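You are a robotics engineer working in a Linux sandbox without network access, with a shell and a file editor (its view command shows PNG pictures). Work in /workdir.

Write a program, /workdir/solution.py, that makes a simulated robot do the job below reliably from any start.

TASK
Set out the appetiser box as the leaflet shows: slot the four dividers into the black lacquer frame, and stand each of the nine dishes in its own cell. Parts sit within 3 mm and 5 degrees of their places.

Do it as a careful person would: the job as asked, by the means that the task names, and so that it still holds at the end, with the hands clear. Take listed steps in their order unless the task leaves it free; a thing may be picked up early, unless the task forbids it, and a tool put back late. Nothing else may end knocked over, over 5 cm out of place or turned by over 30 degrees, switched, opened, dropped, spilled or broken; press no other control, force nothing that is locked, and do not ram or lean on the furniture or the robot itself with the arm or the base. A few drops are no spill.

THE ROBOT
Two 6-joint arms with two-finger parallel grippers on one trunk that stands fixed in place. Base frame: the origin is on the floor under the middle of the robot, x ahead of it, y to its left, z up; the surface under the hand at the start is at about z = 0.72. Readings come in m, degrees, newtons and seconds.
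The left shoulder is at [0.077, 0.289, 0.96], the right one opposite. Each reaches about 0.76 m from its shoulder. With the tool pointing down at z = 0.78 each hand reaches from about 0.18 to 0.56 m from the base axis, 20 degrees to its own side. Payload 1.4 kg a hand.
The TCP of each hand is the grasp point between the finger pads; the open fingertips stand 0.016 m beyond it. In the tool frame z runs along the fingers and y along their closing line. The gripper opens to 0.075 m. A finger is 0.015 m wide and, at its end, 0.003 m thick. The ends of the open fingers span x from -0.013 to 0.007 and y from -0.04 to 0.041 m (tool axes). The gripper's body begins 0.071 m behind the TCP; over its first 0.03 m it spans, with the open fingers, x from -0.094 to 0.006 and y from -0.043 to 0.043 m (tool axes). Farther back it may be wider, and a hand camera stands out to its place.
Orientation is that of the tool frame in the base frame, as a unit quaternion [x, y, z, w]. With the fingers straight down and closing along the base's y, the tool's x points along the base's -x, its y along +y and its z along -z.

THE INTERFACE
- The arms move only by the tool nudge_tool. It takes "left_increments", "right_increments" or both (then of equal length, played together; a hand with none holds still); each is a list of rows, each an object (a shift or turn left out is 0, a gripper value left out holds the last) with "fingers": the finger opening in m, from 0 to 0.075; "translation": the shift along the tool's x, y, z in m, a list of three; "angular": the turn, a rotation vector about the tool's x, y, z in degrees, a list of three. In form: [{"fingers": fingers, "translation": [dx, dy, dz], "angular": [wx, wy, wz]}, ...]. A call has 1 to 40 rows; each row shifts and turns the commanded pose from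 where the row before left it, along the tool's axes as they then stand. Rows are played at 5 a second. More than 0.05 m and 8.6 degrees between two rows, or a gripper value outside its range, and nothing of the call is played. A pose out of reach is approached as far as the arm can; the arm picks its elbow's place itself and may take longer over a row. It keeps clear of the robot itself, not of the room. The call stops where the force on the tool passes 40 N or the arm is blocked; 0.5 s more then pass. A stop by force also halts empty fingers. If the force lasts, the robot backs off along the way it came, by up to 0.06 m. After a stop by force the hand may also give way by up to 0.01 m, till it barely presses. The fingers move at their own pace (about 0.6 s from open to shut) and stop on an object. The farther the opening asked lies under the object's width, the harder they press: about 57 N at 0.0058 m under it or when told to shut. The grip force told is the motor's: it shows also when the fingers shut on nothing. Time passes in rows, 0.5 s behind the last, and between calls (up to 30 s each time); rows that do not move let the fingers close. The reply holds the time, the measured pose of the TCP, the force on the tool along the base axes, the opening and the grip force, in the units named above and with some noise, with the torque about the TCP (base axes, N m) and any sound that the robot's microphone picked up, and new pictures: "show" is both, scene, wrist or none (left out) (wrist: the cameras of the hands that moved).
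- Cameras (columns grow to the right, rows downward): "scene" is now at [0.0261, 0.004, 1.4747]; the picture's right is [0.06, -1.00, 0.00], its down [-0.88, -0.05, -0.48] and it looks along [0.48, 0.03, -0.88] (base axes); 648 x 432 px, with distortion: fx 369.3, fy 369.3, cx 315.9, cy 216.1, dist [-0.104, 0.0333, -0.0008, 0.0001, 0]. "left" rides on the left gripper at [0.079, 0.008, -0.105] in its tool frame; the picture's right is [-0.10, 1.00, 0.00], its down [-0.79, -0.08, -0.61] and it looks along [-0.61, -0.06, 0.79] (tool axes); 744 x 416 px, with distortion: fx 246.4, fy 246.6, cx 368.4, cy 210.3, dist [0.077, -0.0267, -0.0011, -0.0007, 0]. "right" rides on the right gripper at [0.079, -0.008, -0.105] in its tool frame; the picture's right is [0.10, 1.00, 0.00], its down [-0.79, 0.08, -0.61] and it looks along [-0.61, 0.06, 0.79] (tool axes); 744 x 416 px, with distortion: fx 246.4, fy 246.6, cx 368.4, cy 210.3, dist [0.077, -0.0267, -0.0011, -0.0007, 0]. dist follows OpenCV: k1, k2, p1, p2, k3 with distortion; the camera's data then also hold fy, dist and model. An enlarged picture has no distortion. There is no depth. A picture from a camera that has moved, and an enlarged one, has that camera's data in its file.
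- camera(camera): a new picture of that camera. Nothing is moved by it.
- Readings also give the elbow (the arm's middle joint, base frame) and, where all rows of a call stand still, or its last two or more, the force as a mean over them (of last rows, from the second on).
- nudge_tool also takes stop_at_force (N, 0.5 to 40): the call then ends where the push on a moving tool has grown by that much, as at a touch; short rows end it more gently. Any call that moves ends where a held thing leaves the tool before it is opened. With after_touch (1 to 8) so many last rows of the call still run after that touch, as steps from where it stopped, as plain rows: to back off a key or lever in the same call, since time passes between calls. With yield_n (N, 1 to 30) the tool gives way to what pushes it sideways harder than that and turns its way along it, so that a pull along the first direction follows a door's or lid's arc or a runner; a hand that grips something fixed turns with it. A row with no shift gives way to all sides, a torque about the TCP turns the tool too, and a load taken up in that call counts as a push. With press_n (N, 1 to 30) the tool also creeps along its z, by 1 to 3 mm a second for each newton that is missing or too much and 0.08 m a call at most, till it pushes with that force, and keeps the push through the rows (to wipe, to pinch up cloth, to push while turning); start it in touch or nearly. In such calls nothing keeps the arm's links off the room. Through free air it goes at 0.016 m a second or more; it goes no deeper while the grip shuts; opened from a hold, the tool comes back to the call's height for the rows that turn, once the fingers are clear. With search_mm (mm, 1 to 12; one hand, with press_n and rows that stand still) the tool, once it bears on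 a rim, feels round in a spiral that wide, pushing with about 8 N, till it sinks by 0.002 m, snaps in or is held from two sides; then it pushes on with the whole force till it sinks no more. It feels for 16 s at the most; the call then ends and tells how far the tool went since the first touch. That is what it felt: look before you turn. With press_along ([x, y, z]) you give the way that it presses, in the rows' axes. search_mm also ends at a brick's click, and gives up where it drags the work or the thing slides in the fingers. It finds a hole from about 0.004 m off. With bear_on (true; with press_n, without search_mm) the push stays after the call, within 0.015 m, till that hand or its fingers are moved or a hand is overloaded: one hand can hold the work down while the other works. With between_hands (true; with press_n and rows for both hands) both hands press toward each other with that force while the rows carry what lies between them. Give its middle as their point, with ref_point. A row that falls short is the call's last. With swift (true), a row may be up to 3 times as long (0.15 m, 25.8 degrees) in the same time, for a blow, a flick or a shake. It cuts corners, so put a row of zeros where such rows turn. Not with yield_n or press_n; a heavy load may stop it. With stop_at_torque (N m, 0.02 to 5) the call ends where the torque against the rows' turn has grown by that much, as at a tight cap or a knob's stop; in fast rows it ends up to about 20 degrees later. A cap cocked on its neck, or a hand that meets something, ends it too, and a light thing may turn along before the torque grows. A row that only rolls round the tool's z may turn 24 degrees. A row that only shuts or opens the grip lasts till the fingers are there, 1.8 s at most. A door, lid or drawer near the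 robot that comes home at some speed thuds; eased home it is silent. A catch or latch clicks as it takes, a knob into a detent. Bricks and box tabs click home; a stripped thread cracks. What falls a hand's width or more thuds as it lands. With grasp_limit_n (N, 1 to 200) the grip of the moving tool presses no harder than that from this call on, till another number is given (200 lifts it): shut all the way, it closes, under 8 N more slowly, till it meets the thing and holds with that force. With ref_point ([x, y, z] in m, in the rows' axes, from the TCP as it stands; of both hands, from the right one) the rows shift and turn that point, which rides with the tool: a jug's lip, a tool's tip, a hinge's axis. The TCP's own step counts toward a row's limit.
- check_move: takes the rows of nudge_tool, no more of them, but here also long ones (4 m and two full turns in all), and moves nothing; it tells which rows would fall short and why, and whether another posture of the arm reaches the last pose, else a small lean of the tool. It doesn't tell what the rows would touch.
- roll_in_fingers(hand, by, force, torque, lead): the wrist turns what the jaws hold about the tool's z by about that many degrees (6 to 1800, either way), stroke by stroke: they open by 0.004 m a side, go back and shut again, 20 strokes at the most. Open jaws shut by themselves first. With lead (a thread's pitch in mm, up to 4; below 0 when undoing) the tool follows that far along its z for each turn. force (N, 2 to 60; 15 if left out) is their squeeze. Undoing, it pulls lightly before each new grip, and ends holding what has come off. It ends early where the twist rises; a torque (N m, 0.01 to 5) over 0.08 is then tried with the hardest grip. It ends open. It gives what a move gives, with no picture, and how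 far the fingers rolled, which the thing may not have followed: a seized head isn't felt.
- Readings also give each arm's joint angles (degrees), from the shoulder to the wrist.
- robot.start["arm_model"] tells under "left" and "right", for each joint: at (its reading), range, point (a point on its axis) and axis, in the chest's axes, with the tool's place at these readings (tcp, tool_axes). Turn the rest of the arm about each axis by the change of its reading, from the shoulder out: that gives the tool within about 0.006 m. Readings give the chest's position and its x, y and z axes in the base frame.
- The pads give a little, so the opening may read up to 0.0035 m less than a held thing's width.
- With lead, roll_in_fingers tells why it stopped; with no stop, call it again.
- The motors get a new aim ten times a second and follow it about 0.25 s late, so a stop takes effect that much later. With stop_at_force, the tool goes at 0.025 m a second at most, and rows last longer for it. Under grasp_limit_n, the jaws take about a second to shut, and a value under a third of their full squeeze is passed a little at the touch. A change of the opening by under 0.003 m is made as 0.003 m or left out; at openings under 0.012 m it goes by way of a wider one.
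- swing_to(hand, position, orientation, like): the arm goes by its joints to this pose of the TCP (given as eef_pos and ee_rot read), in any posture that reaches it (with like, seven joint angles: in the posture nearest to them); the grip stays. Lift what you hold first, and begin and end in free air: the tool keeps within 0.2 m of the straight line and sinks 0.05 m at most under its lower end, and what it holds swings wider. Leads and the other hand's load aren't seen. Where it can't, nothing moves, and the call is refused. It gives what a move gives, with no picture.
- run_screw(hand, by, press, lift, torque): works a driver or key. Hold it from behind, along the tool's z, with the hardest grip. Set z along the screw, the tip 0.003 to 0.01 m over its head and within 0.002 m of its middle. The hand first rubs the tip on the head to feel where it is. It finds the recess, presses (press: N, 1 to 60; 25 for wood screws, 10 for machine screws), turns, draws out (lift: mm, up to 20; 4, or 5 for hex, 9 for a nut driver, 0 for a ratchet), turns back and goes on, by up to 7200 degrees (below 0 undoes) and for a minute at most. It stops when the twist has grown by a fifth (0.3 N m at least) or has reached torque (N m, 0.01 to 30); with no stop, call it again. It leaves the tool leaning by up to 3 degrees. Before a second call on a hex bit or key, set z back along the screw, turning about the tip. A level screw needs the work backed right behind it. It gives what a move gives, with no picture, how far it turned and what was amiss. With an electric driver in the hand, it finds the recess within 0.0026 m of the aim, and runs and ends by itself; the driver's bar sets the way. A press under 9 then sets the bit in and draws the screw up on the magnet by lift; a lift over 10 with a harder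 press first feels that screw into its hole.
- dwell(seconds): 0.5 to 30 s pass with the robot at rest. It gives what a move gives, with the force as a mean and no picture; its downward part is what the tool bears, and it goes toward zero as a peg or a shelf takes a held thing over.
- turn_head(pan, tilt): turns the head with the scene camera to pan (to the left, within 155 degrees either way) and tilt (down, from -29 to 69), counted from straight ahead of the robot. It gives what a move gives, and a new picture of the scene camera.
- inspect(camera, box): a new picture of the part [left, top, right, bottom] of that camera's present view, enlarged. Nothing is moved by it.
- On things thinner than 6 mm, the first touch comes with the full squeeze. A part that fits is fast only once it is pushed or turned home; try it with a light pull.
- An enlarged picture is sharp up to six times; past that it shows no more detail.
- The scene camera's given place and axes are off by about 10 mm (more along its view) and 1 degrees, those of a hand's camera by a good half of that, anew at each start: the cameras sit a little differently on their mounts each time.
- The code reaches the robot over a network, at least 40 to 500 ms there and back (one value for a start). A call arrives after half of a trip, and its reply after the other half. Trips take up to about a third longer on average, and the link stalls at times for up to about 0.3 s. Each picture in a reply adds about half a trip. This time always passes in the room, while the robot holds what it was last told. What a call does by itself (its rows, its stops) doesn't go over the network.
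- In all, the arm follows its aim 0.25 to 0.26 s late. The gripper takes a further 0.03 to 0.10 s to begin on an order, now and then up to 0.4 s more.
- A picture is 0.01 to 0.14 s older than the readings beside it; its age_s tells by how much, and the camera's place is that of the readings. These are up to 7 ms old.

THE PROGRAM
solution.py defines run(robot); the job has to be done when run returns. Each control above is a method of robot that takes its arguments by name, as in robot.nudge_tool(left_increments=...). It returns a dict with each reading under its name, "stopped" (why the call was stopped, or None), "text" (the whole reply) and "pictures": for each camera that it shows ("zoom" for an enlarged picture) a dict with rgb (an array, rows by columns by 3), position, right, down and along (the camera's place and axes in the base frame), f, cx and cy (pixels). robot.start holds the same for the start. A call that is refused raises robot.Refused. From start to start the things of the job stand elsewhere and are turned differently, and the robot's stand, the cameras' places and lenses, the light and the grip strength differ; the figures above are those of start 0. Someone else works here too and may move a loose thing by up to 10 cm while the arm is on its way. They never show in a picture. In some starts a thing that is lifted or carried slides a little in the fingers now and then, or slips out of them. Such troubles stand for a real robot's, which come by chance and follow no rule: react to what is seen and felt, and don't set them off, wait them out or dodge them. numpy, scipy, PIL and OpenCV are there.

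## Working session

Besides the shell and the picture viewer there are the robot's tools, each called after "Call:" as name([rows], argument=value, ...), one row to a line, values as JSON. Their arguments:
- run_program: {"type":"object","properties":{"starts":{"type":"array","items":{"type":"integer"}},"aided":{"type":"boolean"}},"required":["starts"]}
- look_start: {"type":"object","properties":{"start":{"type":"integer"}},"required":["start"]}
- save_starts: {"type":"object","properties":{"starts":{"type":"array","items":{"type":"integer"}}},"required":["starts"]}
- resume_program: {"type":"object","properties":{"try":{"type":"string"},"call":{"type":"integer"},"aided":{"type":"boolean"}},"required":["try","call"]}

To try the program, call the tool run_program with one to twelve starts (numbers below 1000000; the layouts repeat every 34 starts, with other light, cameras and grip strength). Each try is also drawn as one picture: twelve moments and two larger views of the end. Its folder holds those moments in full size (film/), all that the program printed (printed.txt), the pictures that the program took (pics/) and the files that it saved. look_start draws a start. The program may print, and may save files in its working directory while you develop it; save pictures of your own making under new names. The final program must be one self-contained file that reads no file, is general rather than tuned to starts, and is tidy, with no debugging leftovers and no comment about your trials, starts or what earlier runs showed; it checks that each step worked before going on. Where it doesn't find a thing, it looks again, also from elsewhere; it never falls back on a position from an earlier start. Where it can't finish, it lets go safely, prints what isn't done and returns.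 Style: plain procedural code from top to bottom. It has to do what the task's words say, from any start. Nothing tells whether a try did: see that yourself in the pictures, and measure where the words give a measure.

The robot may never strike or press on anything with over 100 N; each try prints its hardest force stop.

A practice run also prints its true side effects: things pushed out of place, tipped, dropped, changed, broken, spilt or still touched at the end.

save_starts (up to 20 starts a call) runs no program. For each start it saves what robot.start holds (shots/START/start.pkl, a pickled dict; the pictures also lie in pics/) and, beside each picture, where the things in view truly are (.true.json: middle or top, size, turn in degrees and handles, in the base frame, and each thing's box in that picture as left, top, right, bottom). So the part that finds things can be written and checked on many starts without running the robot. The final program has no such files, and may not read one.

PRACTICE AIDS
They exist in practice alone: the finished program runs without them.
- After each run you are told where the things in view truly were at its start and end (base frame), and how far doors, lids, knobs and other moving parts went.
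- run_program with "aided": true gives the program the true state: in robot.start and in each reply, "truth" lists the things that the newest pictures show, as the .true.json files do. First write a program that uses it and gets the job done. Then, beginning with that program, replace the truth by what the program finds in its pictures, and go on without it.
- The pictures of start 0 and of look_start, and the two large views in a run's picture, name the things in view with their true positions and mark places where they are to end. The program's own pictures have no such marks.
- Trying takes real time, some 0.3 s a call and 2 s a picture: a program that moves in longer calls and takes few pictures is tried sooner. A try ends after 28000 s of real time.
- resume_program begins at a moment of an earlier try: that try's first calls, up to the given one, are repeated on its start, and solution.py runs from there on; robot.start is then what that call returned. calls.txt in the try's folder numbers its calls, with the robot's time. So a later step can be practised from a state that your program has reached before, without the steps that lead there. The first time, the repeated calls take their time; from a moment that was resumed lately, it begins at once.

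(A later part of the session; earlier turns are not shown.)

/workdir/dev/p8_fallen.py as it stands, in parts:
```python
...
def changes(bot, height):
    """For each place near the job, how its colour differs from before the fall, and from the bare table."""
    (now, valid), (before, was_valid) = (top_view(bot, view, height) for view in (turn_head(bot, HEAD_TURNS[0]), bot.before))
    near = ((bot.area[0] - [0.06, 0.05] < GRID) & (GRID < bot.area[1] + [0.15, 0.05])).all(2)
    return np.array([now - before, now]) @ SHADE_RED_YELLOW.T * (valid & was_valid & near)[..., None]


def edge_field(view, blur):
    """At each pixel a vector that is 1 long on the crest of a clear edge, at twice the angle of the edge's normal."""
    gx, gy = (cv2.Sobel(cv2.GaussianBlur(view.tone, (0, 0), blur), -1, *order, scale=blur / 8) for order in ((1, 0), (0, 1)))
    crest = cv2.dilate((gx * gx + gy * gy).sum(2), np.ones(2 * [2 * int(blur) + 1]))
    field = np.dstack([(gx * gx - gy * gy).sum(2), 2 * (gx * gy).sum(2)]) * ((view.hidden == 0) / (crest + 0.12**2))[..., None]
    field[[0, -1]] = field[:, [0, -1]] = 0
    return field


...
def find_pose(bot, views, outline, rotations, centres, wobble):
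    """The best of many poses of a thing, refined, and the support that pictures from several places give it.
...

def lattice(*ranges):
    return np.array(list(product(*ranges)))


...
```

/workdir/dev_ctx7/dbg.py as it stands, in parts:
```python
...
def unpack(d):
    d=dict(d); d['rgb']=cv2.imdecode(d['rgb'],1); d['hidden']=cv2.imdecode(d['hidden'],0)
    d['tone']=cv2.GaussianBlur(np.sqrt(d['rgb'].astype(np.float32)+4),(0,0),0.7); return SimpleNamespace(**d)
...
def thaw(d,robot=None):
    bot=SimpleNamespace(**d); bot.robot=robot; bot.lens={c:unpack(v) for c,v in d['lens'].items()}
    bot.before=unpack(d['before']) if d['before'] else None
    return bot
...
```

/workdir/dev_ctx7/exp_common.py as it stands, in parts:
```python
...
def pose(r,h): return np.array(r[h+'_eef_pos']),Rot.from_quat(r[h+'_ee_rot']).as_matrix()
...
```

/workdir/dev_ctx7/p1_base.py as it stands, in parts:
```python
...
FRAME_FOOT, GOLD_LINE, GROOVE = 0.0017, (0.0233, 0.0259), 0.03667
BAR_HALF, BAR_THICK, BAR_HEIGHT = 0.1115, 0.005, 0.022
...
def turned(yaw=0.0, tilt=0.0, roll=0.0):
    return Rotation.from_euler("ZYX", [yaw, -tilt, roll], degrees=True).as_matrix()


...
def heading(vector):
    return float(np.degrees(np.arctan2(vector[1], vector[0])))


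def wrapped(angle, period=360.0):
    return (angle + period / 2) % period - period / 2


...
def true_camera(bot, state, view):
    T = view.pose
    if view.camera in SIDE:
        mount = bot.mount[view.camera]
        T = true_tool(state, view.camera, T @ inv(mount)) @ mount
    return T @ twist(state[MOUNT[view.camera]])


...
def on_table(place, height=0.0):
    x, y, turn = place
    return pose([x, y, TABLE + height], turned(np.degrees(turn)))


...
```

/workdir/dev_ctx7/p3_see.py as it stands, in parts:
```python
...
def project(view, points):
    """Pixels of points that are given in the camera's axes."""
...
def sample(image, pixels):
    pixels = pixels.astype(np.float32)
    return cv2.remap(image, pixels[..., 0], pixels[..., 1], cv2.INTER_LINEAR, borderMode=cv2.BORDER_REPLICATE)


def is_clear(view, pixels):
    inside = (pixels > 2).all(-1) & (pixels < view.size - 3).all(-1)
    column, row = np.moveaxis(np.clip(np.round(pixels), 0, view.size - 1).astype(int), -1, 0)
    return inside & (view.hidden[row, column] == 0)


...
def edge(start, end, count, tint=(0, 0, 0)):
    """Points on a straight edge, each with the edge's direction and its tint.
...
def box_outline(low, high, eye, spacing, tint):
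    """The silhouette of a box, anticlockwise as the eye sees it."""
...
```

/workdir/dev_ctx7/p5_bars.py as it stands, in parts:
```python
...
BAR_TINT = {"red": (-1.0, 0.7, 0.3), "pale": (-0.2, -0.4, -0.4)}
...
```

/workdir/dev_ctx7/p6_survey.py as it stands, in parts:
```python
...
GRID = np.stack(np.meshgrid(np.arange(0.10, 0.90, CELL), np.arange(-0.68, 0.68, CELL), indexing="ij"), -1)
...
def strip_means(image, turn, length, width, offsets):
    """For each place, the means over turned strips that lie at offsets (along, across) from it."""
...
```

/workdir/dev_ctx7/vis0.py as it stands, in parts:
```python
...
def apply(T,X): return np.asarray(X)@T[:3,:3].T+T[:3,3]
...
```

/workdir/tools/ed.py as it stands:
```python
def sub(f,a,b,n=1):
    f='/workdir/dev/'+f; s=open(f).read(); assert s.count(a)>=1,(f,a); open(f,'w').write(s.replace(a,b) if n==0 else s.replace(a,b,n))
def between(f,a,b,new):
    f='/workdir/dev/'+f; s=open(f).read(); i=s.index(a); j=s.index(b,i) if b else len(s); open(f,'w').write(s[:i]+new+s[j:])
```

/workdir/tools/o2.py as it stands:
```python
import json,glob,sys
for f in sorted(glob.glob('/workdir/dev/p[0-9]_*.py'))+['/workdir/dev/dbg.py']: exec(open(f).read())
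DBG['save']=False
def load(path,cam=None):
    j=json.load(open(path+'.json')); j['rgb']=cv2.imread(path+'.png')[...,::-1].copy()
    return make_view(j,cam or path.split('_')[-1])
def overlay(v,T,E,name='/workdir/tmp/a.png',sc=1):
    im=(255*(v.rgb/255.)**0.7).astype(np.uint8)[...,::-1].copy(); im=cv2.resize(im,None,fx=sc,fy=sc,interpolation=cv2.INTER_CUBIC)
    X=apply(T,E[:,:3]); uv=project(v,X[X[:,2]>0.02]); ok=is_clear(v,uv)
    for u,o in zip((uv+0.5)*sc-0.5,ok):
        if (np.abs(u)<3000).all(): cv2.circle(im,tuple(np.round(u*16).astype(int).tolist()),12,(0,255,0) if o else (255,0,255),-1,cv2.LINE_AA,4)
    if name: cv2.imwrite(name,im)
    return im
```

View /workdir/tmp/a.png

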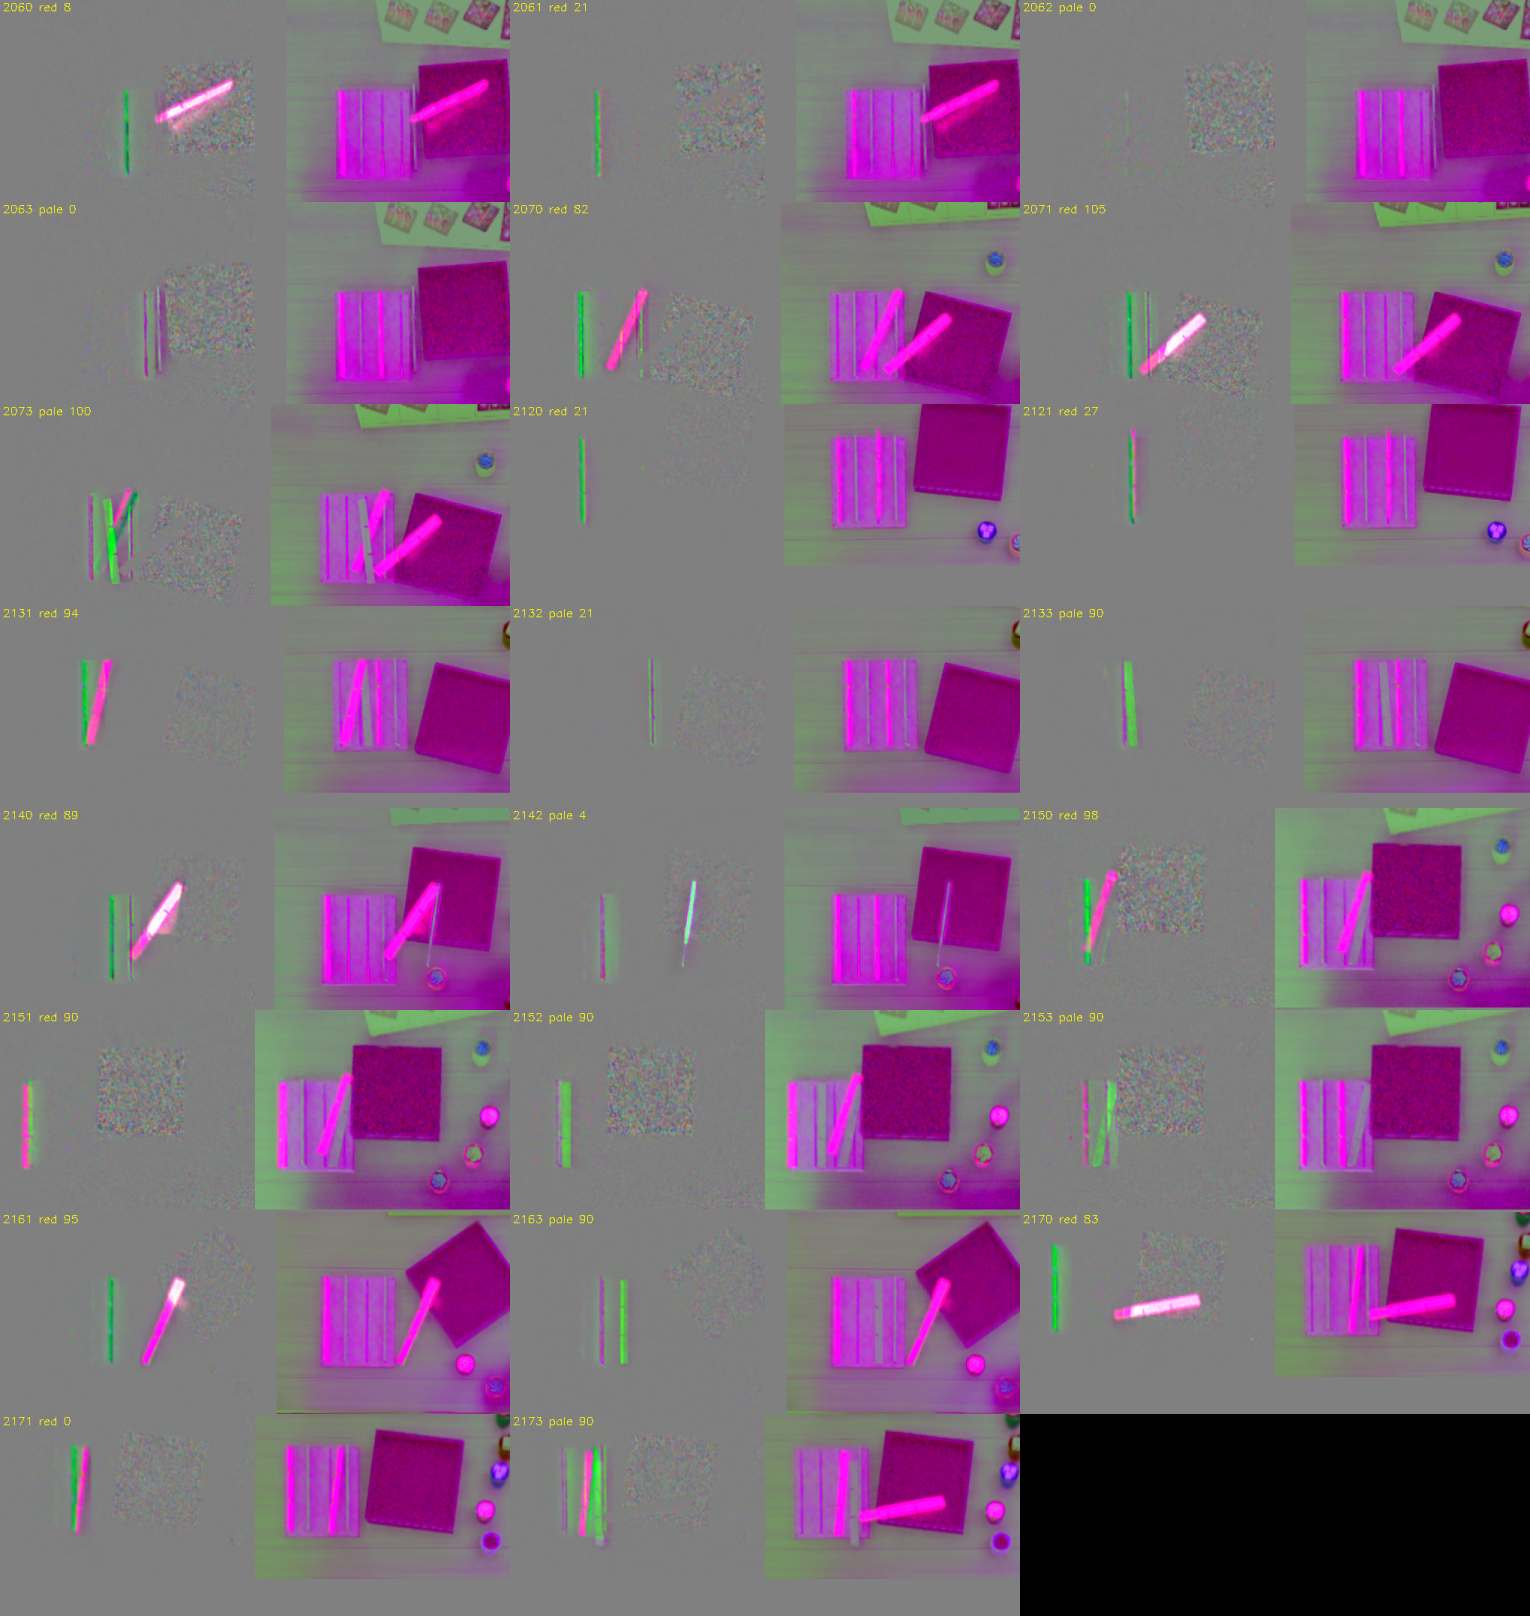

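```bash
cd /workdir && nproc && cat > dev/p8_stray.py <<'EOF'


# ---------------------------------------------------------------- picking a fallen divider up

BAR_MIDDLE = pose([BAR_HALF, 0, BAR_HEIGHT / 2])
BAR_BOX = np.array([BAR_HALF, BAR_THICK / 2, BAR_HEIGHT / 2])


def find_stray_bar(bot, colour):
    """The x, y and turn of the strip that has most newly taken on the divider's colour, and by how much."""
    change, now = changes(bot, 0.015)
    gain = change[..., 1] if colour == "red" else (change[..., 0] - change[..., 1]) * (now[..., 1] < 0.3)
    turns = np.arange(-90, 90, 2)
    scores = np.array([strip_means(np.tanh(gain / 0.25), turn, 2 * BAR_HALF, 0.008, [(0, 0)])[0] for turn in turns])
    turn, *spot = np.unravel_index(scores.argmax(), scores.shape)
    return np.r_[GRID[tuple(spot)], np.radians(turns[turn])], scores.max()


def plain_bar(eye):
    return box_outline(-BAR_BOX, BAR_BOX, eye, 0.004, (0, 0, 0))


def notch_contrast(bot, views, bar, side):
    """How much the two places of the notches on one long side of a divider differ from the face beside them."""
    points = lattice((-GROOVE, GROOVE), (0,), side * np.array([0.004, 0.008]))[:, None] + np.outer((0, -0.008, 0.008), [1, 0, 0])
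    contrast = []
    for view in views:
        pixels = project(view, apply(inv(true_camera(bot, bot.state, view)) @ bar, points))
        tones = sample(view.tone, pixels)
        contrast += list(norm(tones[:, :1] - tones[:, 1:], axis=2).min(1)[is_clear(view, pixels).all(1)])
    return np.mean(contrast or [0])


def fit_stray_bar(bot, views, colour, place):
    """The support for and the pose of the middle of a divider that lies anyhow."""
    rotations = [turned(np.degrees(place[2]) + yaw, tilt, roll)
                 for yaw, tilt, roll in product(range(-4, 5, 2), range(-14, 15, 2), range(-90, 90, 18))]
    centres = apply(on_table(place), lattice(np.linspace(-0.024, 0.024, 7), np.linspace(-0.021, 0.021, 15), np.linspace(0.002, 0.044, 11)))
    return find_pose(bot, views, plain_bar, rotations, centres, (8, 0.7, 0.7))
EOF
cat > tmp/bf.py <<'EOF'
exec(open('/workdir/tools/o2.py').read())
import time, multiprocessing as mp
cv2.setNumThreads(1)
def note(*a): pass
def one(f):
    global turn_head
    c=pickle.load(open(f,'rb')); bot=thaw(c['bot']); head=unpack(c['head']); t=c['truth']
    turn_head=lambda bot,turn: head
    place,score=find_stray_bar(bot,c['colour'])
    off=np.array(t['centre'])-np.r_[place[:2],0]
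    s=f"{f[14:17]}{f[-5]} {c['colour']:4} tilt {t['tilt']:3} strip {score:.2f} off {(1000*off[:2]).round()} {wrapped(np.degrees(place[2])-t['yaw'],180):.0f}"
    if len(sys.argv)>1:
        if score<0.25 or norm(off[:2])>0.05: place=np.r_[t['centre'][:2],np.radians(t['yaw'])]+[-0.01,0,0]
        views=[unpack(v[1]) for v in c['views']]; t0=time.time()
        sup,T=fit_stray_bar(bot,views,c['colour'],place)
        s+=f" | {len(views)} sup {sup:.2f} d {(1000*(np.array(t['centre'])-T[:3,3])).round()} yaw {wrapped(heading(T[:,0])-t['yaw'],180):.0f} tilt {np.degrees(np.arccos(T[2,2])):.0f} notch {notch_contrast(bot,views,T,1):.1f}/{notch_contrast(bot,views,T,-1):.1f} {time.time()-t0:.0f}s"
        ims=[]
        for v in views:
            X=inv(true_camera(bot,bot.state,v))@T; ims.append(cv2.resize(overlay(v,X,plain_bar(inv(X)[:3,3]),None),(496,277),interpolation=cv2.INTER_AREA))
        while len(ims)<3: ims.append(0*ims[0])
        cv2.imwrite(f'tmp/bar_{f[14:17]}{f[-5]}.png',np.hstack(ims))
    return s
with mp.Pool(4) as p:
    for s in p.map(one,sorted(glob.glob('runs/043_*/bar*.pkl'))): print(s)
EOF
OMP_NUM_THREADS=1 OPENBLAS_NUM_THREADS=1 python3 tmp/bf.py fit
```

```text
2
2060 red  tilt   8 strip 1.00 off [-8. -6.] -3 | 3 sup 0.61 d [  2. -10.  -2.] yaw 1 tilt 12 notch 1.9/1.0 58s
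2061 red  tilt  21 strip 0.33 off [ 3. -0.] 0 | 3 sup 0.57 d [ 5. -9. -6.] yaw -0 tilt 10 notch 0.9/2.0 58s
2062 pale tilt   0 strip 0.30 off [-29. 242.] -40 | 3 sup 0.52 d [  8. -12. -20.] yaw 0 tilt 21 notch 0.2/0.4 60s
2063 pale tilt   0 strip 0.51 off [-11. -36.] 0 | 3 sup 0.55 d [  2. -36. -11.] yaw -0 tilt 49 notch 0.4/0.3 58s
2070 red  tilt  82 strip 1.00 off [-0. -2.] 3 | 3 sup 0.67 d [10. -3. -2.] yaw 0 tilt 66 notch 5.1/0.1 60s
2071 red  tilt 105 strip 1.00 off [-2. -6.] -3 | 3 sup 0.79 d [ 6. -7. -4.] yaw 0 tilt 71 notch 0.1/6.8 56s
2072 pale tilt   0 strip 0.21 off [ 38. 296.] 54 | 3 sup 0.53 d [  8. -10.  13.] yaw -0 tilt 18 notch 0.2/0.4 61s
2073 pale tilt 100 strip 0.99 off [ 1. -8.] 0 | 3 sup 0.78 d [ 7. -3. -0.] yaw 1 tilt 110 notch 0.3/7.4 58s
2120 red  tilt  21 strip 0.30 off [-2. 10.] 2 | 3 sup 0.54 d [-2.  1. 12.] yaw -0 tilt 12 notch 0.4/0.5 57s
2121 red  tilt  27 strip 0.79 off [-0.  7.] 1 | 3 sup 0.66 d [ 2. -0.  6.] yaw 1 tilt 23 notch 1.2/0.9 56s
2122 pale tilt   0 strip 0.16 off [41.  4.] 2 | 3 sup 0.51 d [10.  2. 15.] yaw 0 tilt 18 notch 0.5/0.3 56s
2123 pale tilt   0 strip 0.13 off [ -0. 104.] 4 | 3 sup 0.62 d [ 9. -1. -1.] yaw 0 tilt 5 notch 0.4/0.4 58s
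2130 red  tilt   0 strip 0.08 off [ -2. 420.] 16 | 3 sup 0.59 d [ 18. -18. -10.] yaw 0 tilt 34 notch 0.4/0.7 59s
2131 red  tilt  94 strip 1.00 off [ 11. -13.] 2 | 3 sup 0.65 d [ -5. -13.  -3.] yaw -0 tilt 85 notch 0.2/0.1 57s
2132 pale tilt  21 strip 0.66 off [  8. -22.] 0 | 3 sup 0.58 d [  4. -22.   4.] yaw 1 tilt 2 notch 0.2/0.4 58s
2133 pale tilt  90 strip 1.00 off [ 12. -19.] 1 | 3 sup 0.77 d [ 16. -19.  -4.] yaw 1 tilt 74 notch 0.7/8.7 57s
2140 red  tilt  89 strip 1.00 off [-13.   1.] 1 | 3 sup 0.78 d [-4.  2. -2.] yaw -0 tilt 89 notch 0.1/6.8 59s
2141 red  tilt   0 strip 0.09 off [-90. 306.] 58 | 3 sup 0.68 d [1. 0. 1.] yaw -0 tilt 5 notch 2.5/0.6 58s
2142 pale tilt   4 strip 0.74 off [-61.   9.] 0 | 3 sup 0.82 d [-0.  1. -3.] yaw 0 tilt 4 notch 0.5/0.7 58s
2143 pale tilt   0 strip 0.19 off [-106.  378.] -12 | 3 sup 0.67 d [ 0. -3.  1.] yaw -0 tilt 2 notch 0.4/2.2 59s
2150 red  tilt  98 strip 0.98 off [-0. -6.] 2 | 3 sup 0.74 d [  5. -12.  -2.] yaw 1 tilt 77 notch 0.1/7.4 59s
2151 red  tilt  90 strip 0.99 off [  9. -12.] 1 | 3 sup 0.79 d [  5. -11.  -7.] yaw 0 tilt 78 notch 0.1/1.9 59s
2152 pale tilt  90 strip 1.00 off [  6. -14.] 1 | 3 sup 0.78 d [  4. -14.  -9.] yaw 0 tilt 82 notch 6.2/0.9 57s
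2153 pale tilt  90 strip 0.93 off [ -0. -16.] -1 | 3 sup 0.68 d [  5. -15.  -3.] yaw 1 tilt 81 notch 7.5/0.2 60s
2160 red  tilt   0 strip 0.09 off [-132.  410.] -82 | 3 sup 0.62 d [-6.  0.  1.] yaw -0 tilt 4 notch 2.8/0.8 59s
2161 red  tilt  95 strip 1.00 off [-11.   1.] 2 | 3 sup 0.70 d [-6. -2. -6.] yaw -1 tilt 109 notch 5.3/0.2 62s
2162 pale tilt   0 strip 0.16 off [-144.  426.] 16 | 3 sup 0.53 d [-1. -7.  3.] yaw -0 tilt 21 notch 0.4/0.4 58s
2163 pale tilt  90 strip 0.99 off [-5. -2.] -1 | 3 sup 0.75 d [-4. -6. -3.] yaw -1 tilt 73 notch 0.8/10.2 61s
2170 red  tilt  83 strip 1.00 off [-4.  3.] -5 | 3 sup 0.75 d [3. 1. 2.] yaw -0 tilt 94 notch 5.6/0.1 58s
2171 red  tilt   0 strip 0.99 off [-2.  2.] 1 | 3 sup 0.56 d [-13.   6.  -3.] yaw -1 tilt 3 notch 0.2/0.7 60s
2172 pale tilt   0 strip 0.25 off [33.  3.] 0 | 3 sup 0.61 d [ 3. 11.  4.] yaw 0 tilt 54 notch 0.2/0.4 58s
2173 pale tilt  90 strip 1.00 off [-15.   3.] 2 | 3 sup 0.60 d [ 4. -5. -1.] yaw 0 tilt 76 notch 1.6/6.2 59s
```

```bash
cd /workdir && python3 -c "
import cv2,numpy as np
cv2.imwrite('tmp/a.png',np.vstack([cv2.imread(f'tmp/bar_{n}.png') for n in (2130,2120,2063,2131,2133)]))"
```

```text
(no output)
```

View /workdir/tmp/a.png

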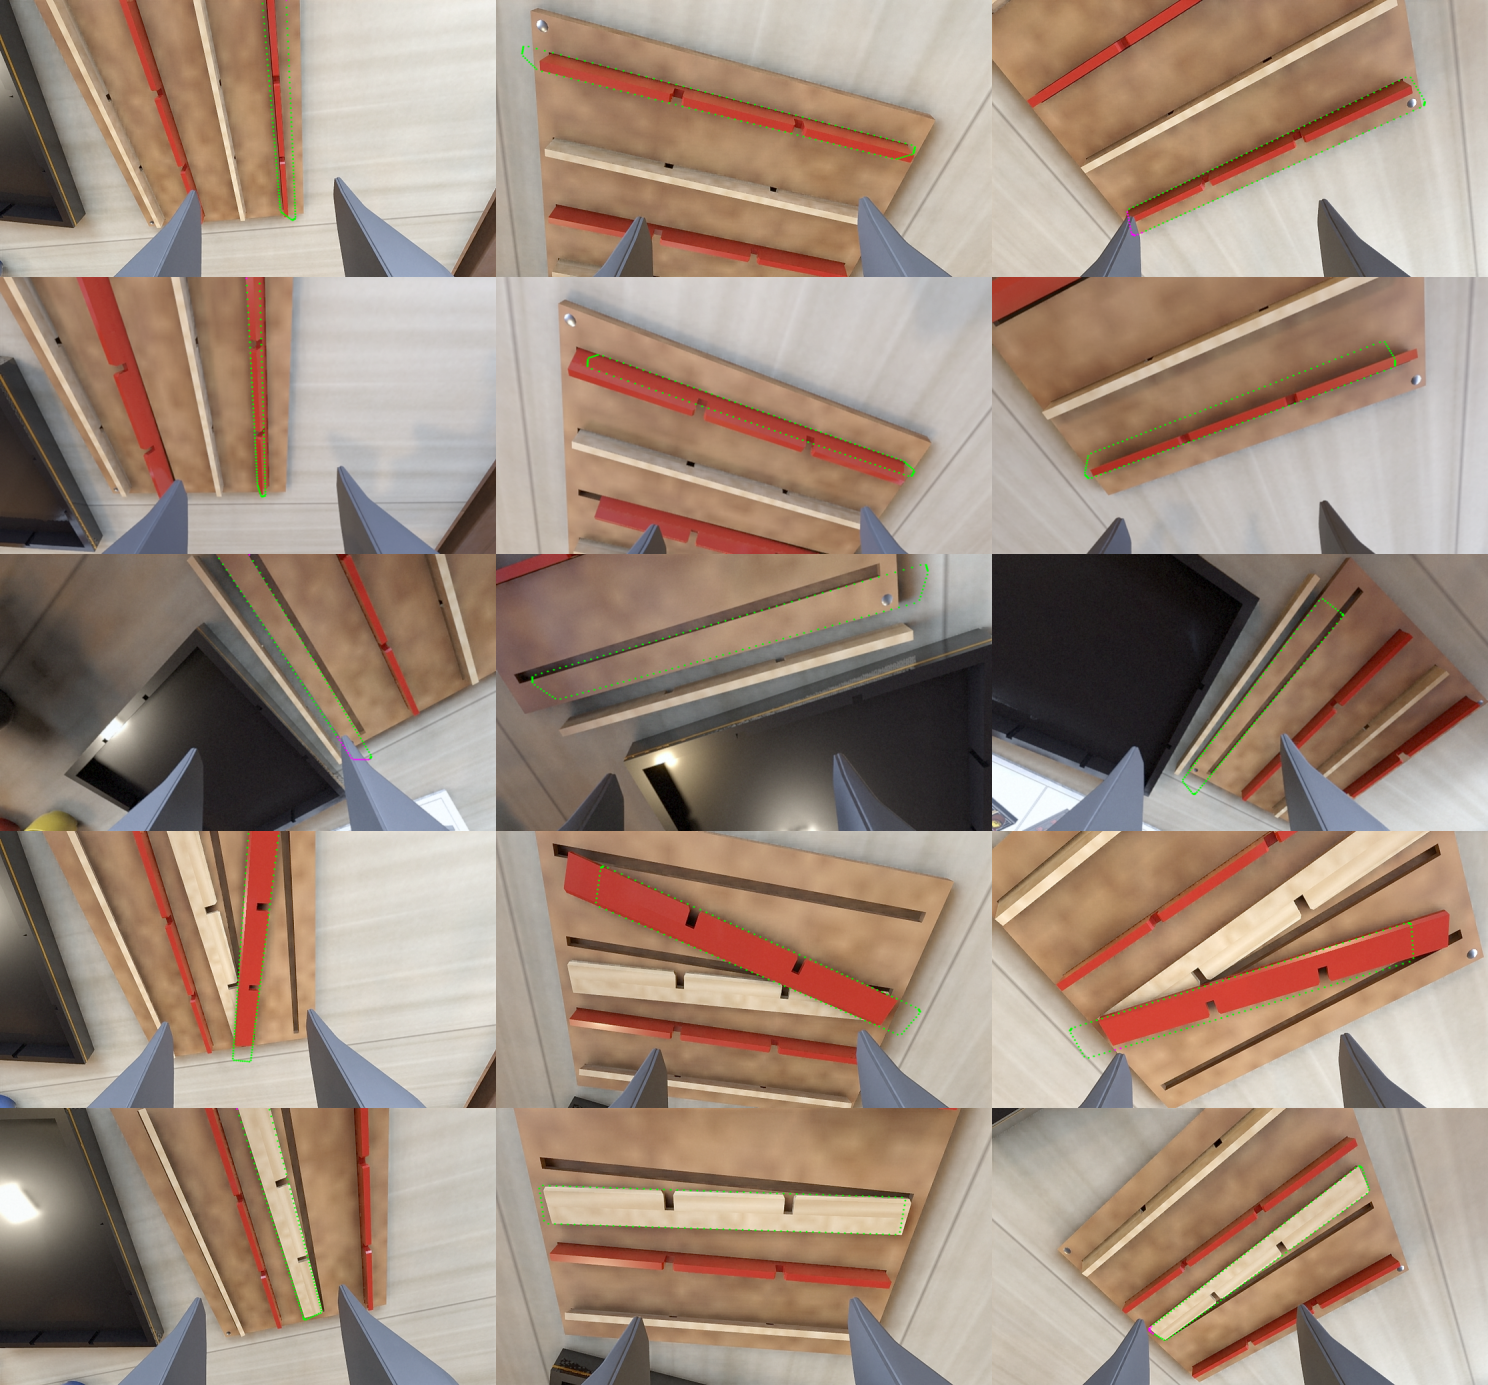

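```bash
cd /workdir && cat > tmp/ed1.py <<'EOF'
import sys; sys.path.insert(0,'/workdir/tools')
from ed import *
between('p8_fallen.py','def edge_field','def lattice','''def edge_field(view, blur, tint):
    """At each pixel a vector that is 1 long on the crest of a clear edge.

    It points the way in which the tint rises or, with no tint, at twice the angle of the edge's normal.
    """
    tone = cv2.GaussianBlur(view.tone @ np.float32(tint)[:, None] if tint.any() else view.tone, (0, 0), blur)
    slope = np.atleast_3d(cv2.Sobel(tone, -1, 1, 0) + 1j * cv2.Sobel(tone, -1, 0, 1)) * blur / 8
    crest = cv2.dilate((np.abs(slope) ** 2).sum(2), np.ones(2 * [2 * int(blur) + 1]))
    field = (slope * (np.abs(slope) if tint.any() else slope)).sum(2) * (view.hidden == 0) / (crest + (0.12 + 0.15 * tint.any()) ** 2)
    field[[0, -1]] = field[:, [0, -1]] = 0
    return np.float32(np.dstack([field.real, field.imag]))


def edge_support(bot, view, outline, rotations, centres, blur):
    """For each rotation and centre of a thing, how well the picture's edges follow its outline, from 0 to 1."""
    camera, middle, tint = true_camera(bot, bot.state, view), centres.mean(0), outline(np.ones(3))[0, 6:]
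    field = edge_field(view, max(0.7, blur * view.focal[0] / norm(camera[:3, 3] - middle)), tint)
    fold, support = 1 if tint.any() else 2, []
    for rotation in rotations:
        edges = outline((camera[:3, 3] - middle) @ rotation)
        T = inv(camera) @ pose(middle, rotation)
        points = apply(T, edges[:, :3])
        normal = (project(view, apply(T, edges[:, :3] + 1e-4 * edges[:, 3:6])) - project(view, points)) @ [1j, -1]
        pixels = project(view, np.float32(points) + np.float32((centres - middle) @ camera[:3, :3])[:, None])
        seen = sample(field, pixels).view(np.complex64)[..., 0] * np.complex64(np.exp(-1j * fold * np.angle(normal)))
        support.append((np.abs(seen) * (np.maximum(seen.real, 0) / (np.abs(seen) + 1e-6)) ** (32 / fold**2)).mean(1))
    return np.array(support)


def find_pose(bot, views, outline, rotations, centres, wobble):
    """The best of many poses of a thing, refined, and the support that pictures from several places give it.

    wobble is about half the step between the rotations, about the thing's own axes.
    """
    def scores(rotations, centres, blur):
        return np.mean([edge_support(bot, view, outline, rotations, centres, blur) for view in views], 0)

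    random, coarse, found = np.random.default_rng(0), scores(rotations, centres, 0.0016), []
    worth = coarse.max(1)
    while len(found) < 10 and worth.max() > 0:
        rotation, centre = rotations[worth.argmax()], centres[coarse[worth.argmax()].argmax()]
        worth[np.array(rotations)[:, :, 2] @ rotation[:, 2] > 0.85] = 0
        for size in (1.0, 0.7, 0.5, 0.35, 0.25):
            turns = [rotation, *(rotation @ Rotation.from_rotvec(size * random.normal(0, wobble, (16, 3)), True).as_matrix())]
            places = centre + np.vstack([np.zeros(3), size * random.normal(0, 0.003, (80, 3))])
            fine = scores(turns, places, 0.0003 + 0.0008 * size)
            turn, place = np.unravel_index(fine.argmax(), fine.shape)
            rotation, centre = turns[turn], places[place]
        places = centre + random.normal(0, 0.0008, (60, 3))
        found.append((np.mean([edge_support(bot, view, outline, [rotation], places, 0.0003).max() for view in views]), pose(centre, rotation)))
    note('   poses', [(float(round(s, 2)), T[:3, 2].round(1).tolist()) for s, T in sorted(found, key=lambda f: -f[0])[:5]])
    return max(found, key=lambda option: option[0], default=(0.0, None))


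''')
between('p8_stray.py','def plain_bar',None,'''def plain_bar(eye, colour):
    return box_outline(-BAR_BOX, BAR_BOX, eye, 0.008, BAR_TINT[colour])


def ends_and_notches(eye, colour):
    """The edges that run across a divider about its middle: those of its ends and of its two notches."""
    edges = plain_bar(eye, colour)
    side, face = (1 if colour == "red" else -1) * BAR_BOX[2], np.sign(eye[1])
    for x, way in product((-GROOVE, GROOVE), (-1, 1)):
        x += way * BAR_THICK / 2
        ends = np.array([[x, face * BAR_BOX[1] * np.sign(way * (eye[0] - x)), z] for z in (0, side)])
        edges = np.vstack([edges, edge(*ends[::int(-way * face * np.sign(side))], 5, BAR_TINT[colour])])
    return edges[np.abs(edges[:, 3]) < 0.5]


def fit_stray_bar(bot, views, colour, place):
    """The support for and the pose of the middle of a divider that lies anyhow."""
    rotations = [turned(np.degrees(place[2]) + yaw, tilt, roll)
                 for yaw, tilt, roll in product(range(-6, 7, 2), range(-14, 15, 2), (-25, 0, 25, 72, 90, 108))]
    centres = apply(on_table(place), lattice((0,), np.linspace(-0.042, 0.042, 29), np.linspace(0.002, 0.044, 15)))
    support, bar = find_pose(bot, views, lambda eye: plain_bar(eye, colour), rotations, centres, (8, 0.7, 0.7))
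    flips, centres = [bar[:3, :3], bar[:3, :3] @ turned(roll=180)], apply(bar, lattice(np.arange(-0.07, 0.07, 0.001), (0,), (0,)))
    across = np.mean([edge_support(bot, view, lambda eye: ends_and_notches(eye, colour), flips, centres, 0.001) for view in views], 0)
    flip, centre = np.unravel_index(across.argmax(), across.shape)
    note('   across', across.max(1))
    return support, pose(centres[centre], flips[flip]), across.max(1)
''')
EOF
python3 tmp/ed1.py; python3 - <<'EOF'
s=open('/workdir/tmp/bf.py').read()
s=s.replace("sup,T=fit","sup,T,ac=fit").replace("notch {notch_contrast(bot,views,T,1):.1f}/{notch_contrast(bot,views,T,-1):.1f}","across {ac.round(2)}").replace("plain_bar(inv(X)[:3,3])","np.vstack([g(inv(X)[:3,3],c['colour']) for g in (plain_bar,ends_and_notches)])").replace("Pool(4)","Pool(2)").replace("score<0.25 or norm(off[:2])>0.05","score<0.25 or norm(off[:2])>0.1")
open('/workdir/tmp/bf.py','w').write(s)
EOF
OMP_NUM_THREADS=1 OPENBLAS_NUM_THREADS=1 python3 tmp/bf.py fit | sed 's/off [^|]*|/|/'
```

```text
2060 red  tilt   8 strip 1.00 | 3 sup 0.41 d [  1. -11.  -1.] yaw 1 tilt 10 across [0.13 0.12] 7s
2061 red  tilt  21 strip 0.33 | 3 sup 0.44 d [  7. -10.   0.] yaw 0 tilt 20 across [0.18 0.16] 6s
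2062 pale tilt   0 strip 0.30 | 3 sup 0.36 d [ 11. -14. -10.] yaw 0 tilt 4 across [0.06 0.06] 6s
2063 pale tilt   0 strip 0.51 | 3 sup 0.35 d [-8. -8. -7.] yaw 0 tilt 19 across [0.05 0.05] 6s
2070 red  tilt  82 strip 1.00 | 3 sup 0.62 d [10. -3. -0.] yaw 0 tilt 79 across [0.18 0.16] 6s
2071 red  tilt 105 strip 1.00 | 3 sup 0.67 d [ 5. -6. -3.] yaw 0 tilt 109 across [0.18 0.17] 7s
2072 pale tilt   0 strip 0.21 | 3 sup 0.47 d [ 9. -5. -2.] yaw -0 tilt 161 across [0.13 0.13] 6s
2073 pale tilt 100 strip 0.99 | 3 sup 0.64 d [13. -2.  0.] yaw 0 tilt 110 across [0.09 0.12] 7s
2120 red  tilt  21 strip 0.30 | 3 sup 0.50 d [ 5. -1.  4.] yaw 0 tilt 22 across [0.21 0.21] 7s
2121 red  tilt  27 strip 0.79 | 3 sup 0.53 d [ 5. -0.  3.] yaw 0 tilt 25 across [0.19 0.19] 6s
2122 pale tilt   0 strip 0.16 | 3 sup 0.41 d [7. 3. 2.] yaw 0 tilt 156 across [0.05 0.06] 7s
2123 pale tilt   0 strip 0.13 | 3 sup 0.35 d [35. -2. -3.] yaw 1 tilt 173 across [0.07 0.07] 6s
2130 red  tilt   0 strip 0.08 | 3 sup 0.53 d [ 14. -16.  -2.] yaw 1 tilt 2 across [0.14 0.14] 6s
2131 red  tilt  94 strip 1.00 | 3 sup 0.59 d [ 15. -18.  -1.] yaw -0 tilt 105 across [0.14 0.15] 6s
2132 pale tilt  21 strip 0.66 | 3 sup 0.51 d [  9. -20.  -3.] yaw 1 tilt 20 across [0.08 0.08] 7s
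2133 pale tilt  90 strip 1.00 | 3 sup 0.60 d [ 18. -19.  -4.] yaw 1 tilt 74 across [0.11 0.06] 6s
2140 red  tilt  89 strip 1.00 | 3 sup 0.69 d [-3.  2. -2.] yaw -0 tilt 90 across [0.24 0.22] 6s
2141 red  tilt   0 strip 0.09 | 3 sup 0.50 d [ 1. -0.  1.] yaw -1 tilt 5 across [0.15 0.15] 6s
2142 pale tilt   4 strip 0.74 | 3 sup 0.33 d [-5.  1. -8.] yaw 1 tilt 13 across [0.1 0.1] 6s
2143 pale tilt   0 strip 0.19 | 3 sup 0.37 d [ 0. -3.  1.] yaw -0 tilt 2 across [0.1 0.1] 6s
2150 red  tilt  98 strip 0.98 | 3 sup 0.64 d [ 11. -13.  -3.] yaw 1 tilt 104 across [0.12 0.12] 7s
2151 red  tilt  90 strip 0.99 | 3 sup 0.61 d [ 12. -11.  -5.] yaw 0 tilt 77 across [0.09 0.15] 6s
2152 pale tilt  90 strip 1.00 | 3 sup 0.58 d [ 10. -13.  -7.] yaw 1 tilt 74 across [0.12 0.07] 7s
2153 pale tilt  90 strip 0.93 | 3 sup 0.48 d [  5. -14.  -5.] yaw 1 tilt 103 across [0.11 0.11] 7s
2160 red  tilt   0 strip 0.09 | 3 sup 0.38 d [-5. -0.  0.] yaw -1 tilt 5 across [0.12 0.12] 6s
2161 red  tilt  95 strip 1.00 | 3 sup 0.47 d [-11.   0.   1.] yaw -0 tilt 72 across [0.07 0.13] 7s
2162 pale tilt   0 strip 0.16 | 3 sup 0.33 d [-7. -3. -4.] yaw -0 tilt 2 across [0.04 0.04] 6s
2163 pale tilt  90 strip 0.99 | 3 sup 0.54 d [-2. -6. -3.] yaw -1 tilt 73 across [0.07 0.07] 6s
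2170 red  tilt  83 strip 1.00 | 3 sup 0.63 d [3. 1. 2.] yaw -0 tilt 106 across [0.13 0.1 ] 7s
2171 red  tilt   0 strip 0.99 | 3 sup 0.51 d [-2.  4.  0.] yaw 0 tilt 2 across [0.17 0.17] 6s
2172 pale tilt   0 strip 0.25 | 3 sup 0.41 d [26. -3. -2.] yaw 0 tilt 1 across [0.06 0.06] 6s
2173 pale tilt  90 strip 1.00 | 3 sup 0.45 d [ 0. -3. -7.] yaw -0 tilt 73 across [0.1  0.07] 7s
```

```bash
cd /workdir && sed -i 's/int(-way \* face/int(way * face/; s/flips, centres, 0.001) for/flips, centres, 0.0013) for/' dev/p8_stray.py && OMP_NUM_THREADS=1 OPENBLAS_NUM_THREADS=1 python3 tmp/bf.py fit | sed 's/off [^|]*|/|/; s/ [0-9]*s$//; s/| 3//'; python3 -c "
import cv2,numpy as np
cv2.imwrite('tmp/a.png',np.vstack([cv2.imread(f'tmp/bar_{n}.png') for n in (2142,2063,2161,2163)]))"
```

```text
2060 red  tilt   8 strip 1.00  sup 0.41 d [  1. -11.  -1.] yaw 1 tilt 10 across [0.17 0.15]
2061 red  tilt  21 strip 0.33  sup 0.44 d [  8. -10.   0.] yaw 0 tilt 20 across [0.27 0.22]
2062 pale tilt   0 strip 0.30  sup 0.36 d [ 11. -14. -10.] yaw 0 tilt 176 across [0.2  0.21]
2063 pale tilt   0 strip 0.51  sup 0.35 d [-8. -8. -7.] yaw 0 tilt 19 across [0.18 0.18]
2070 red  tilt  82 strip 1.00  sup 0.62 d [ 9. -2. -1.] yaw 0 tilt 79 across [0.25 0.17]
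2071 red  tilt 105 strip 1.00  sup 0.67 d [ 5. -6. -3.] yaw 0 tilt 109 across [0.26 0.18]
2072 pale tilt   0 strip 0.21  sup 0.47 d [ 9. -5. -2.] yaw -0 tilt 161 across [0.19 0.19]
2073 pale tilt 100 strip 0.99  sup 0.64 d [ 8. -2.  1.] yaw 0 tilt 110 across [0.09 0.19]
2120 red  tilt  21 strip 0.30  sup 0.50 d [ 5. -1.  4.] yaw 0 tilt 22 across [0.31 0.27]
2121 red  tilt  27 strip 0.79  sup 0.53 d [ 5. -0.  3.] yaw 0 tilt 25 across [0.27 0.22]
2122 pale tilt   0 strip 0.16  sup 0.41 d [7. 3. 2.] yaw 0 tilt 24 across [0.18 0.18]
2123 pale tilt   0 strip 0.13  sup 0.35 d [35. -2. -3.] yaw 1 tilt 7 across [0.14 0.13]
2130 red  tilt   0 strip 0.08  sup 0.53 d [ 14. -16.  -2.] yaw 1 tilt 2 across [0.22 0.2 ]
2131 red  tilt  94 strip 1.00  sup 0.59 d [ 14. -18.  -1.] yaw -0 tilt 105 across [0.15 0.27]
2132 pale tilt  21 strip 0.66  sup 0.51 d [  9. -20.  -3.] yaw 1 tilt 160 across [0.19 0.2 ]
2133 pale tilt  90 strip 1.00  sup 0.60 d [ 13. -19.  -4.] yaw 1 tilt 74 across [0.18 0.08]
2140 red  tilt  89 strip 1.00  sup 0.69 d [-3.  2. -2.] yaw -0 tilt 90 across [0.33 0.23]
2141 red  tilt   0 strip 0.09  sup 0.50 d [ 1. -0.  1.] yaw -1 tilt 5 across [0.23 0.21]
2142 pale tilt   4 strip 0.74  sup 0.33 d [-5.  1. -8.] yaw 1 tilt 167 across [0.2  0.22]
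2143 pale tilt   0 strip 0.19  sup 0.37 d [ 0. -3.  1.] yaw -0 tilt 2 across [0.13 0.13]
2150 red  tilt  98 strip 0.98  sup 0.64 d [  6. -12.  -3.] yaw 1 tilt 104 across [0.13 0.26]
2151 red  tilt  90 strip 0.99  sup 0.61 d [  8. -11.  -5.] yaw 0 tilt 77 across [0.11 0.21]
2152 pale tilt  90 strip 1.00  sup 0.58 d [  5. -13.  -7.] yaw 1 tilt 74 across [0.2  0.08]
2153 pale tilt  90 strip 0.93  sup 0.48 d [  8. -15.  -5.] yaw 1 tilt 103 across [0.1 0.2]
2160 red  tilt   0 strip 0.09  sup 0.38 d [-8. -0.  0.] yaw -1 tilt 5 across [0.18 0.18]
2161 red  tilt  95 strip 1.00  sup 0.47 d [-9. -1.  1.] yaw -0 tilt 72 across [0.1  0.17]
2162 pale tilt   0 strip 0.16  sup 0.33 d [-7. -3. -4.] yaw -0 tilt 178 across [0.18 0.19]
2163 pale tilt  90 strip 0.99  sup 0.54 d [-6. -6. -3.] yaw -1 tilt 73 across [0.19 0.09]
2170 red  tilt  83 strip 1.00  sup 0.63 d [ 3. -1.  2.] yaw -0 tilt 106 across [0.15 0.1 ]
2171 red  tilt   0 strip 0.99  sup 0.51 d [-2.  4.  0.] yaw 0 tilt 2 across [0.26 0.24]
2172 pale tilt   0 strip 0.25  sup 0.41 d [32. -3. -2.] yaw 0 tilt 1 across [0.16 0.16]
2173 pale tilt  90 strip 1.00  sup 0.45 d [ 5. -3. -7.] yaw -0 tilt 73 across [0.13 0.08]
```

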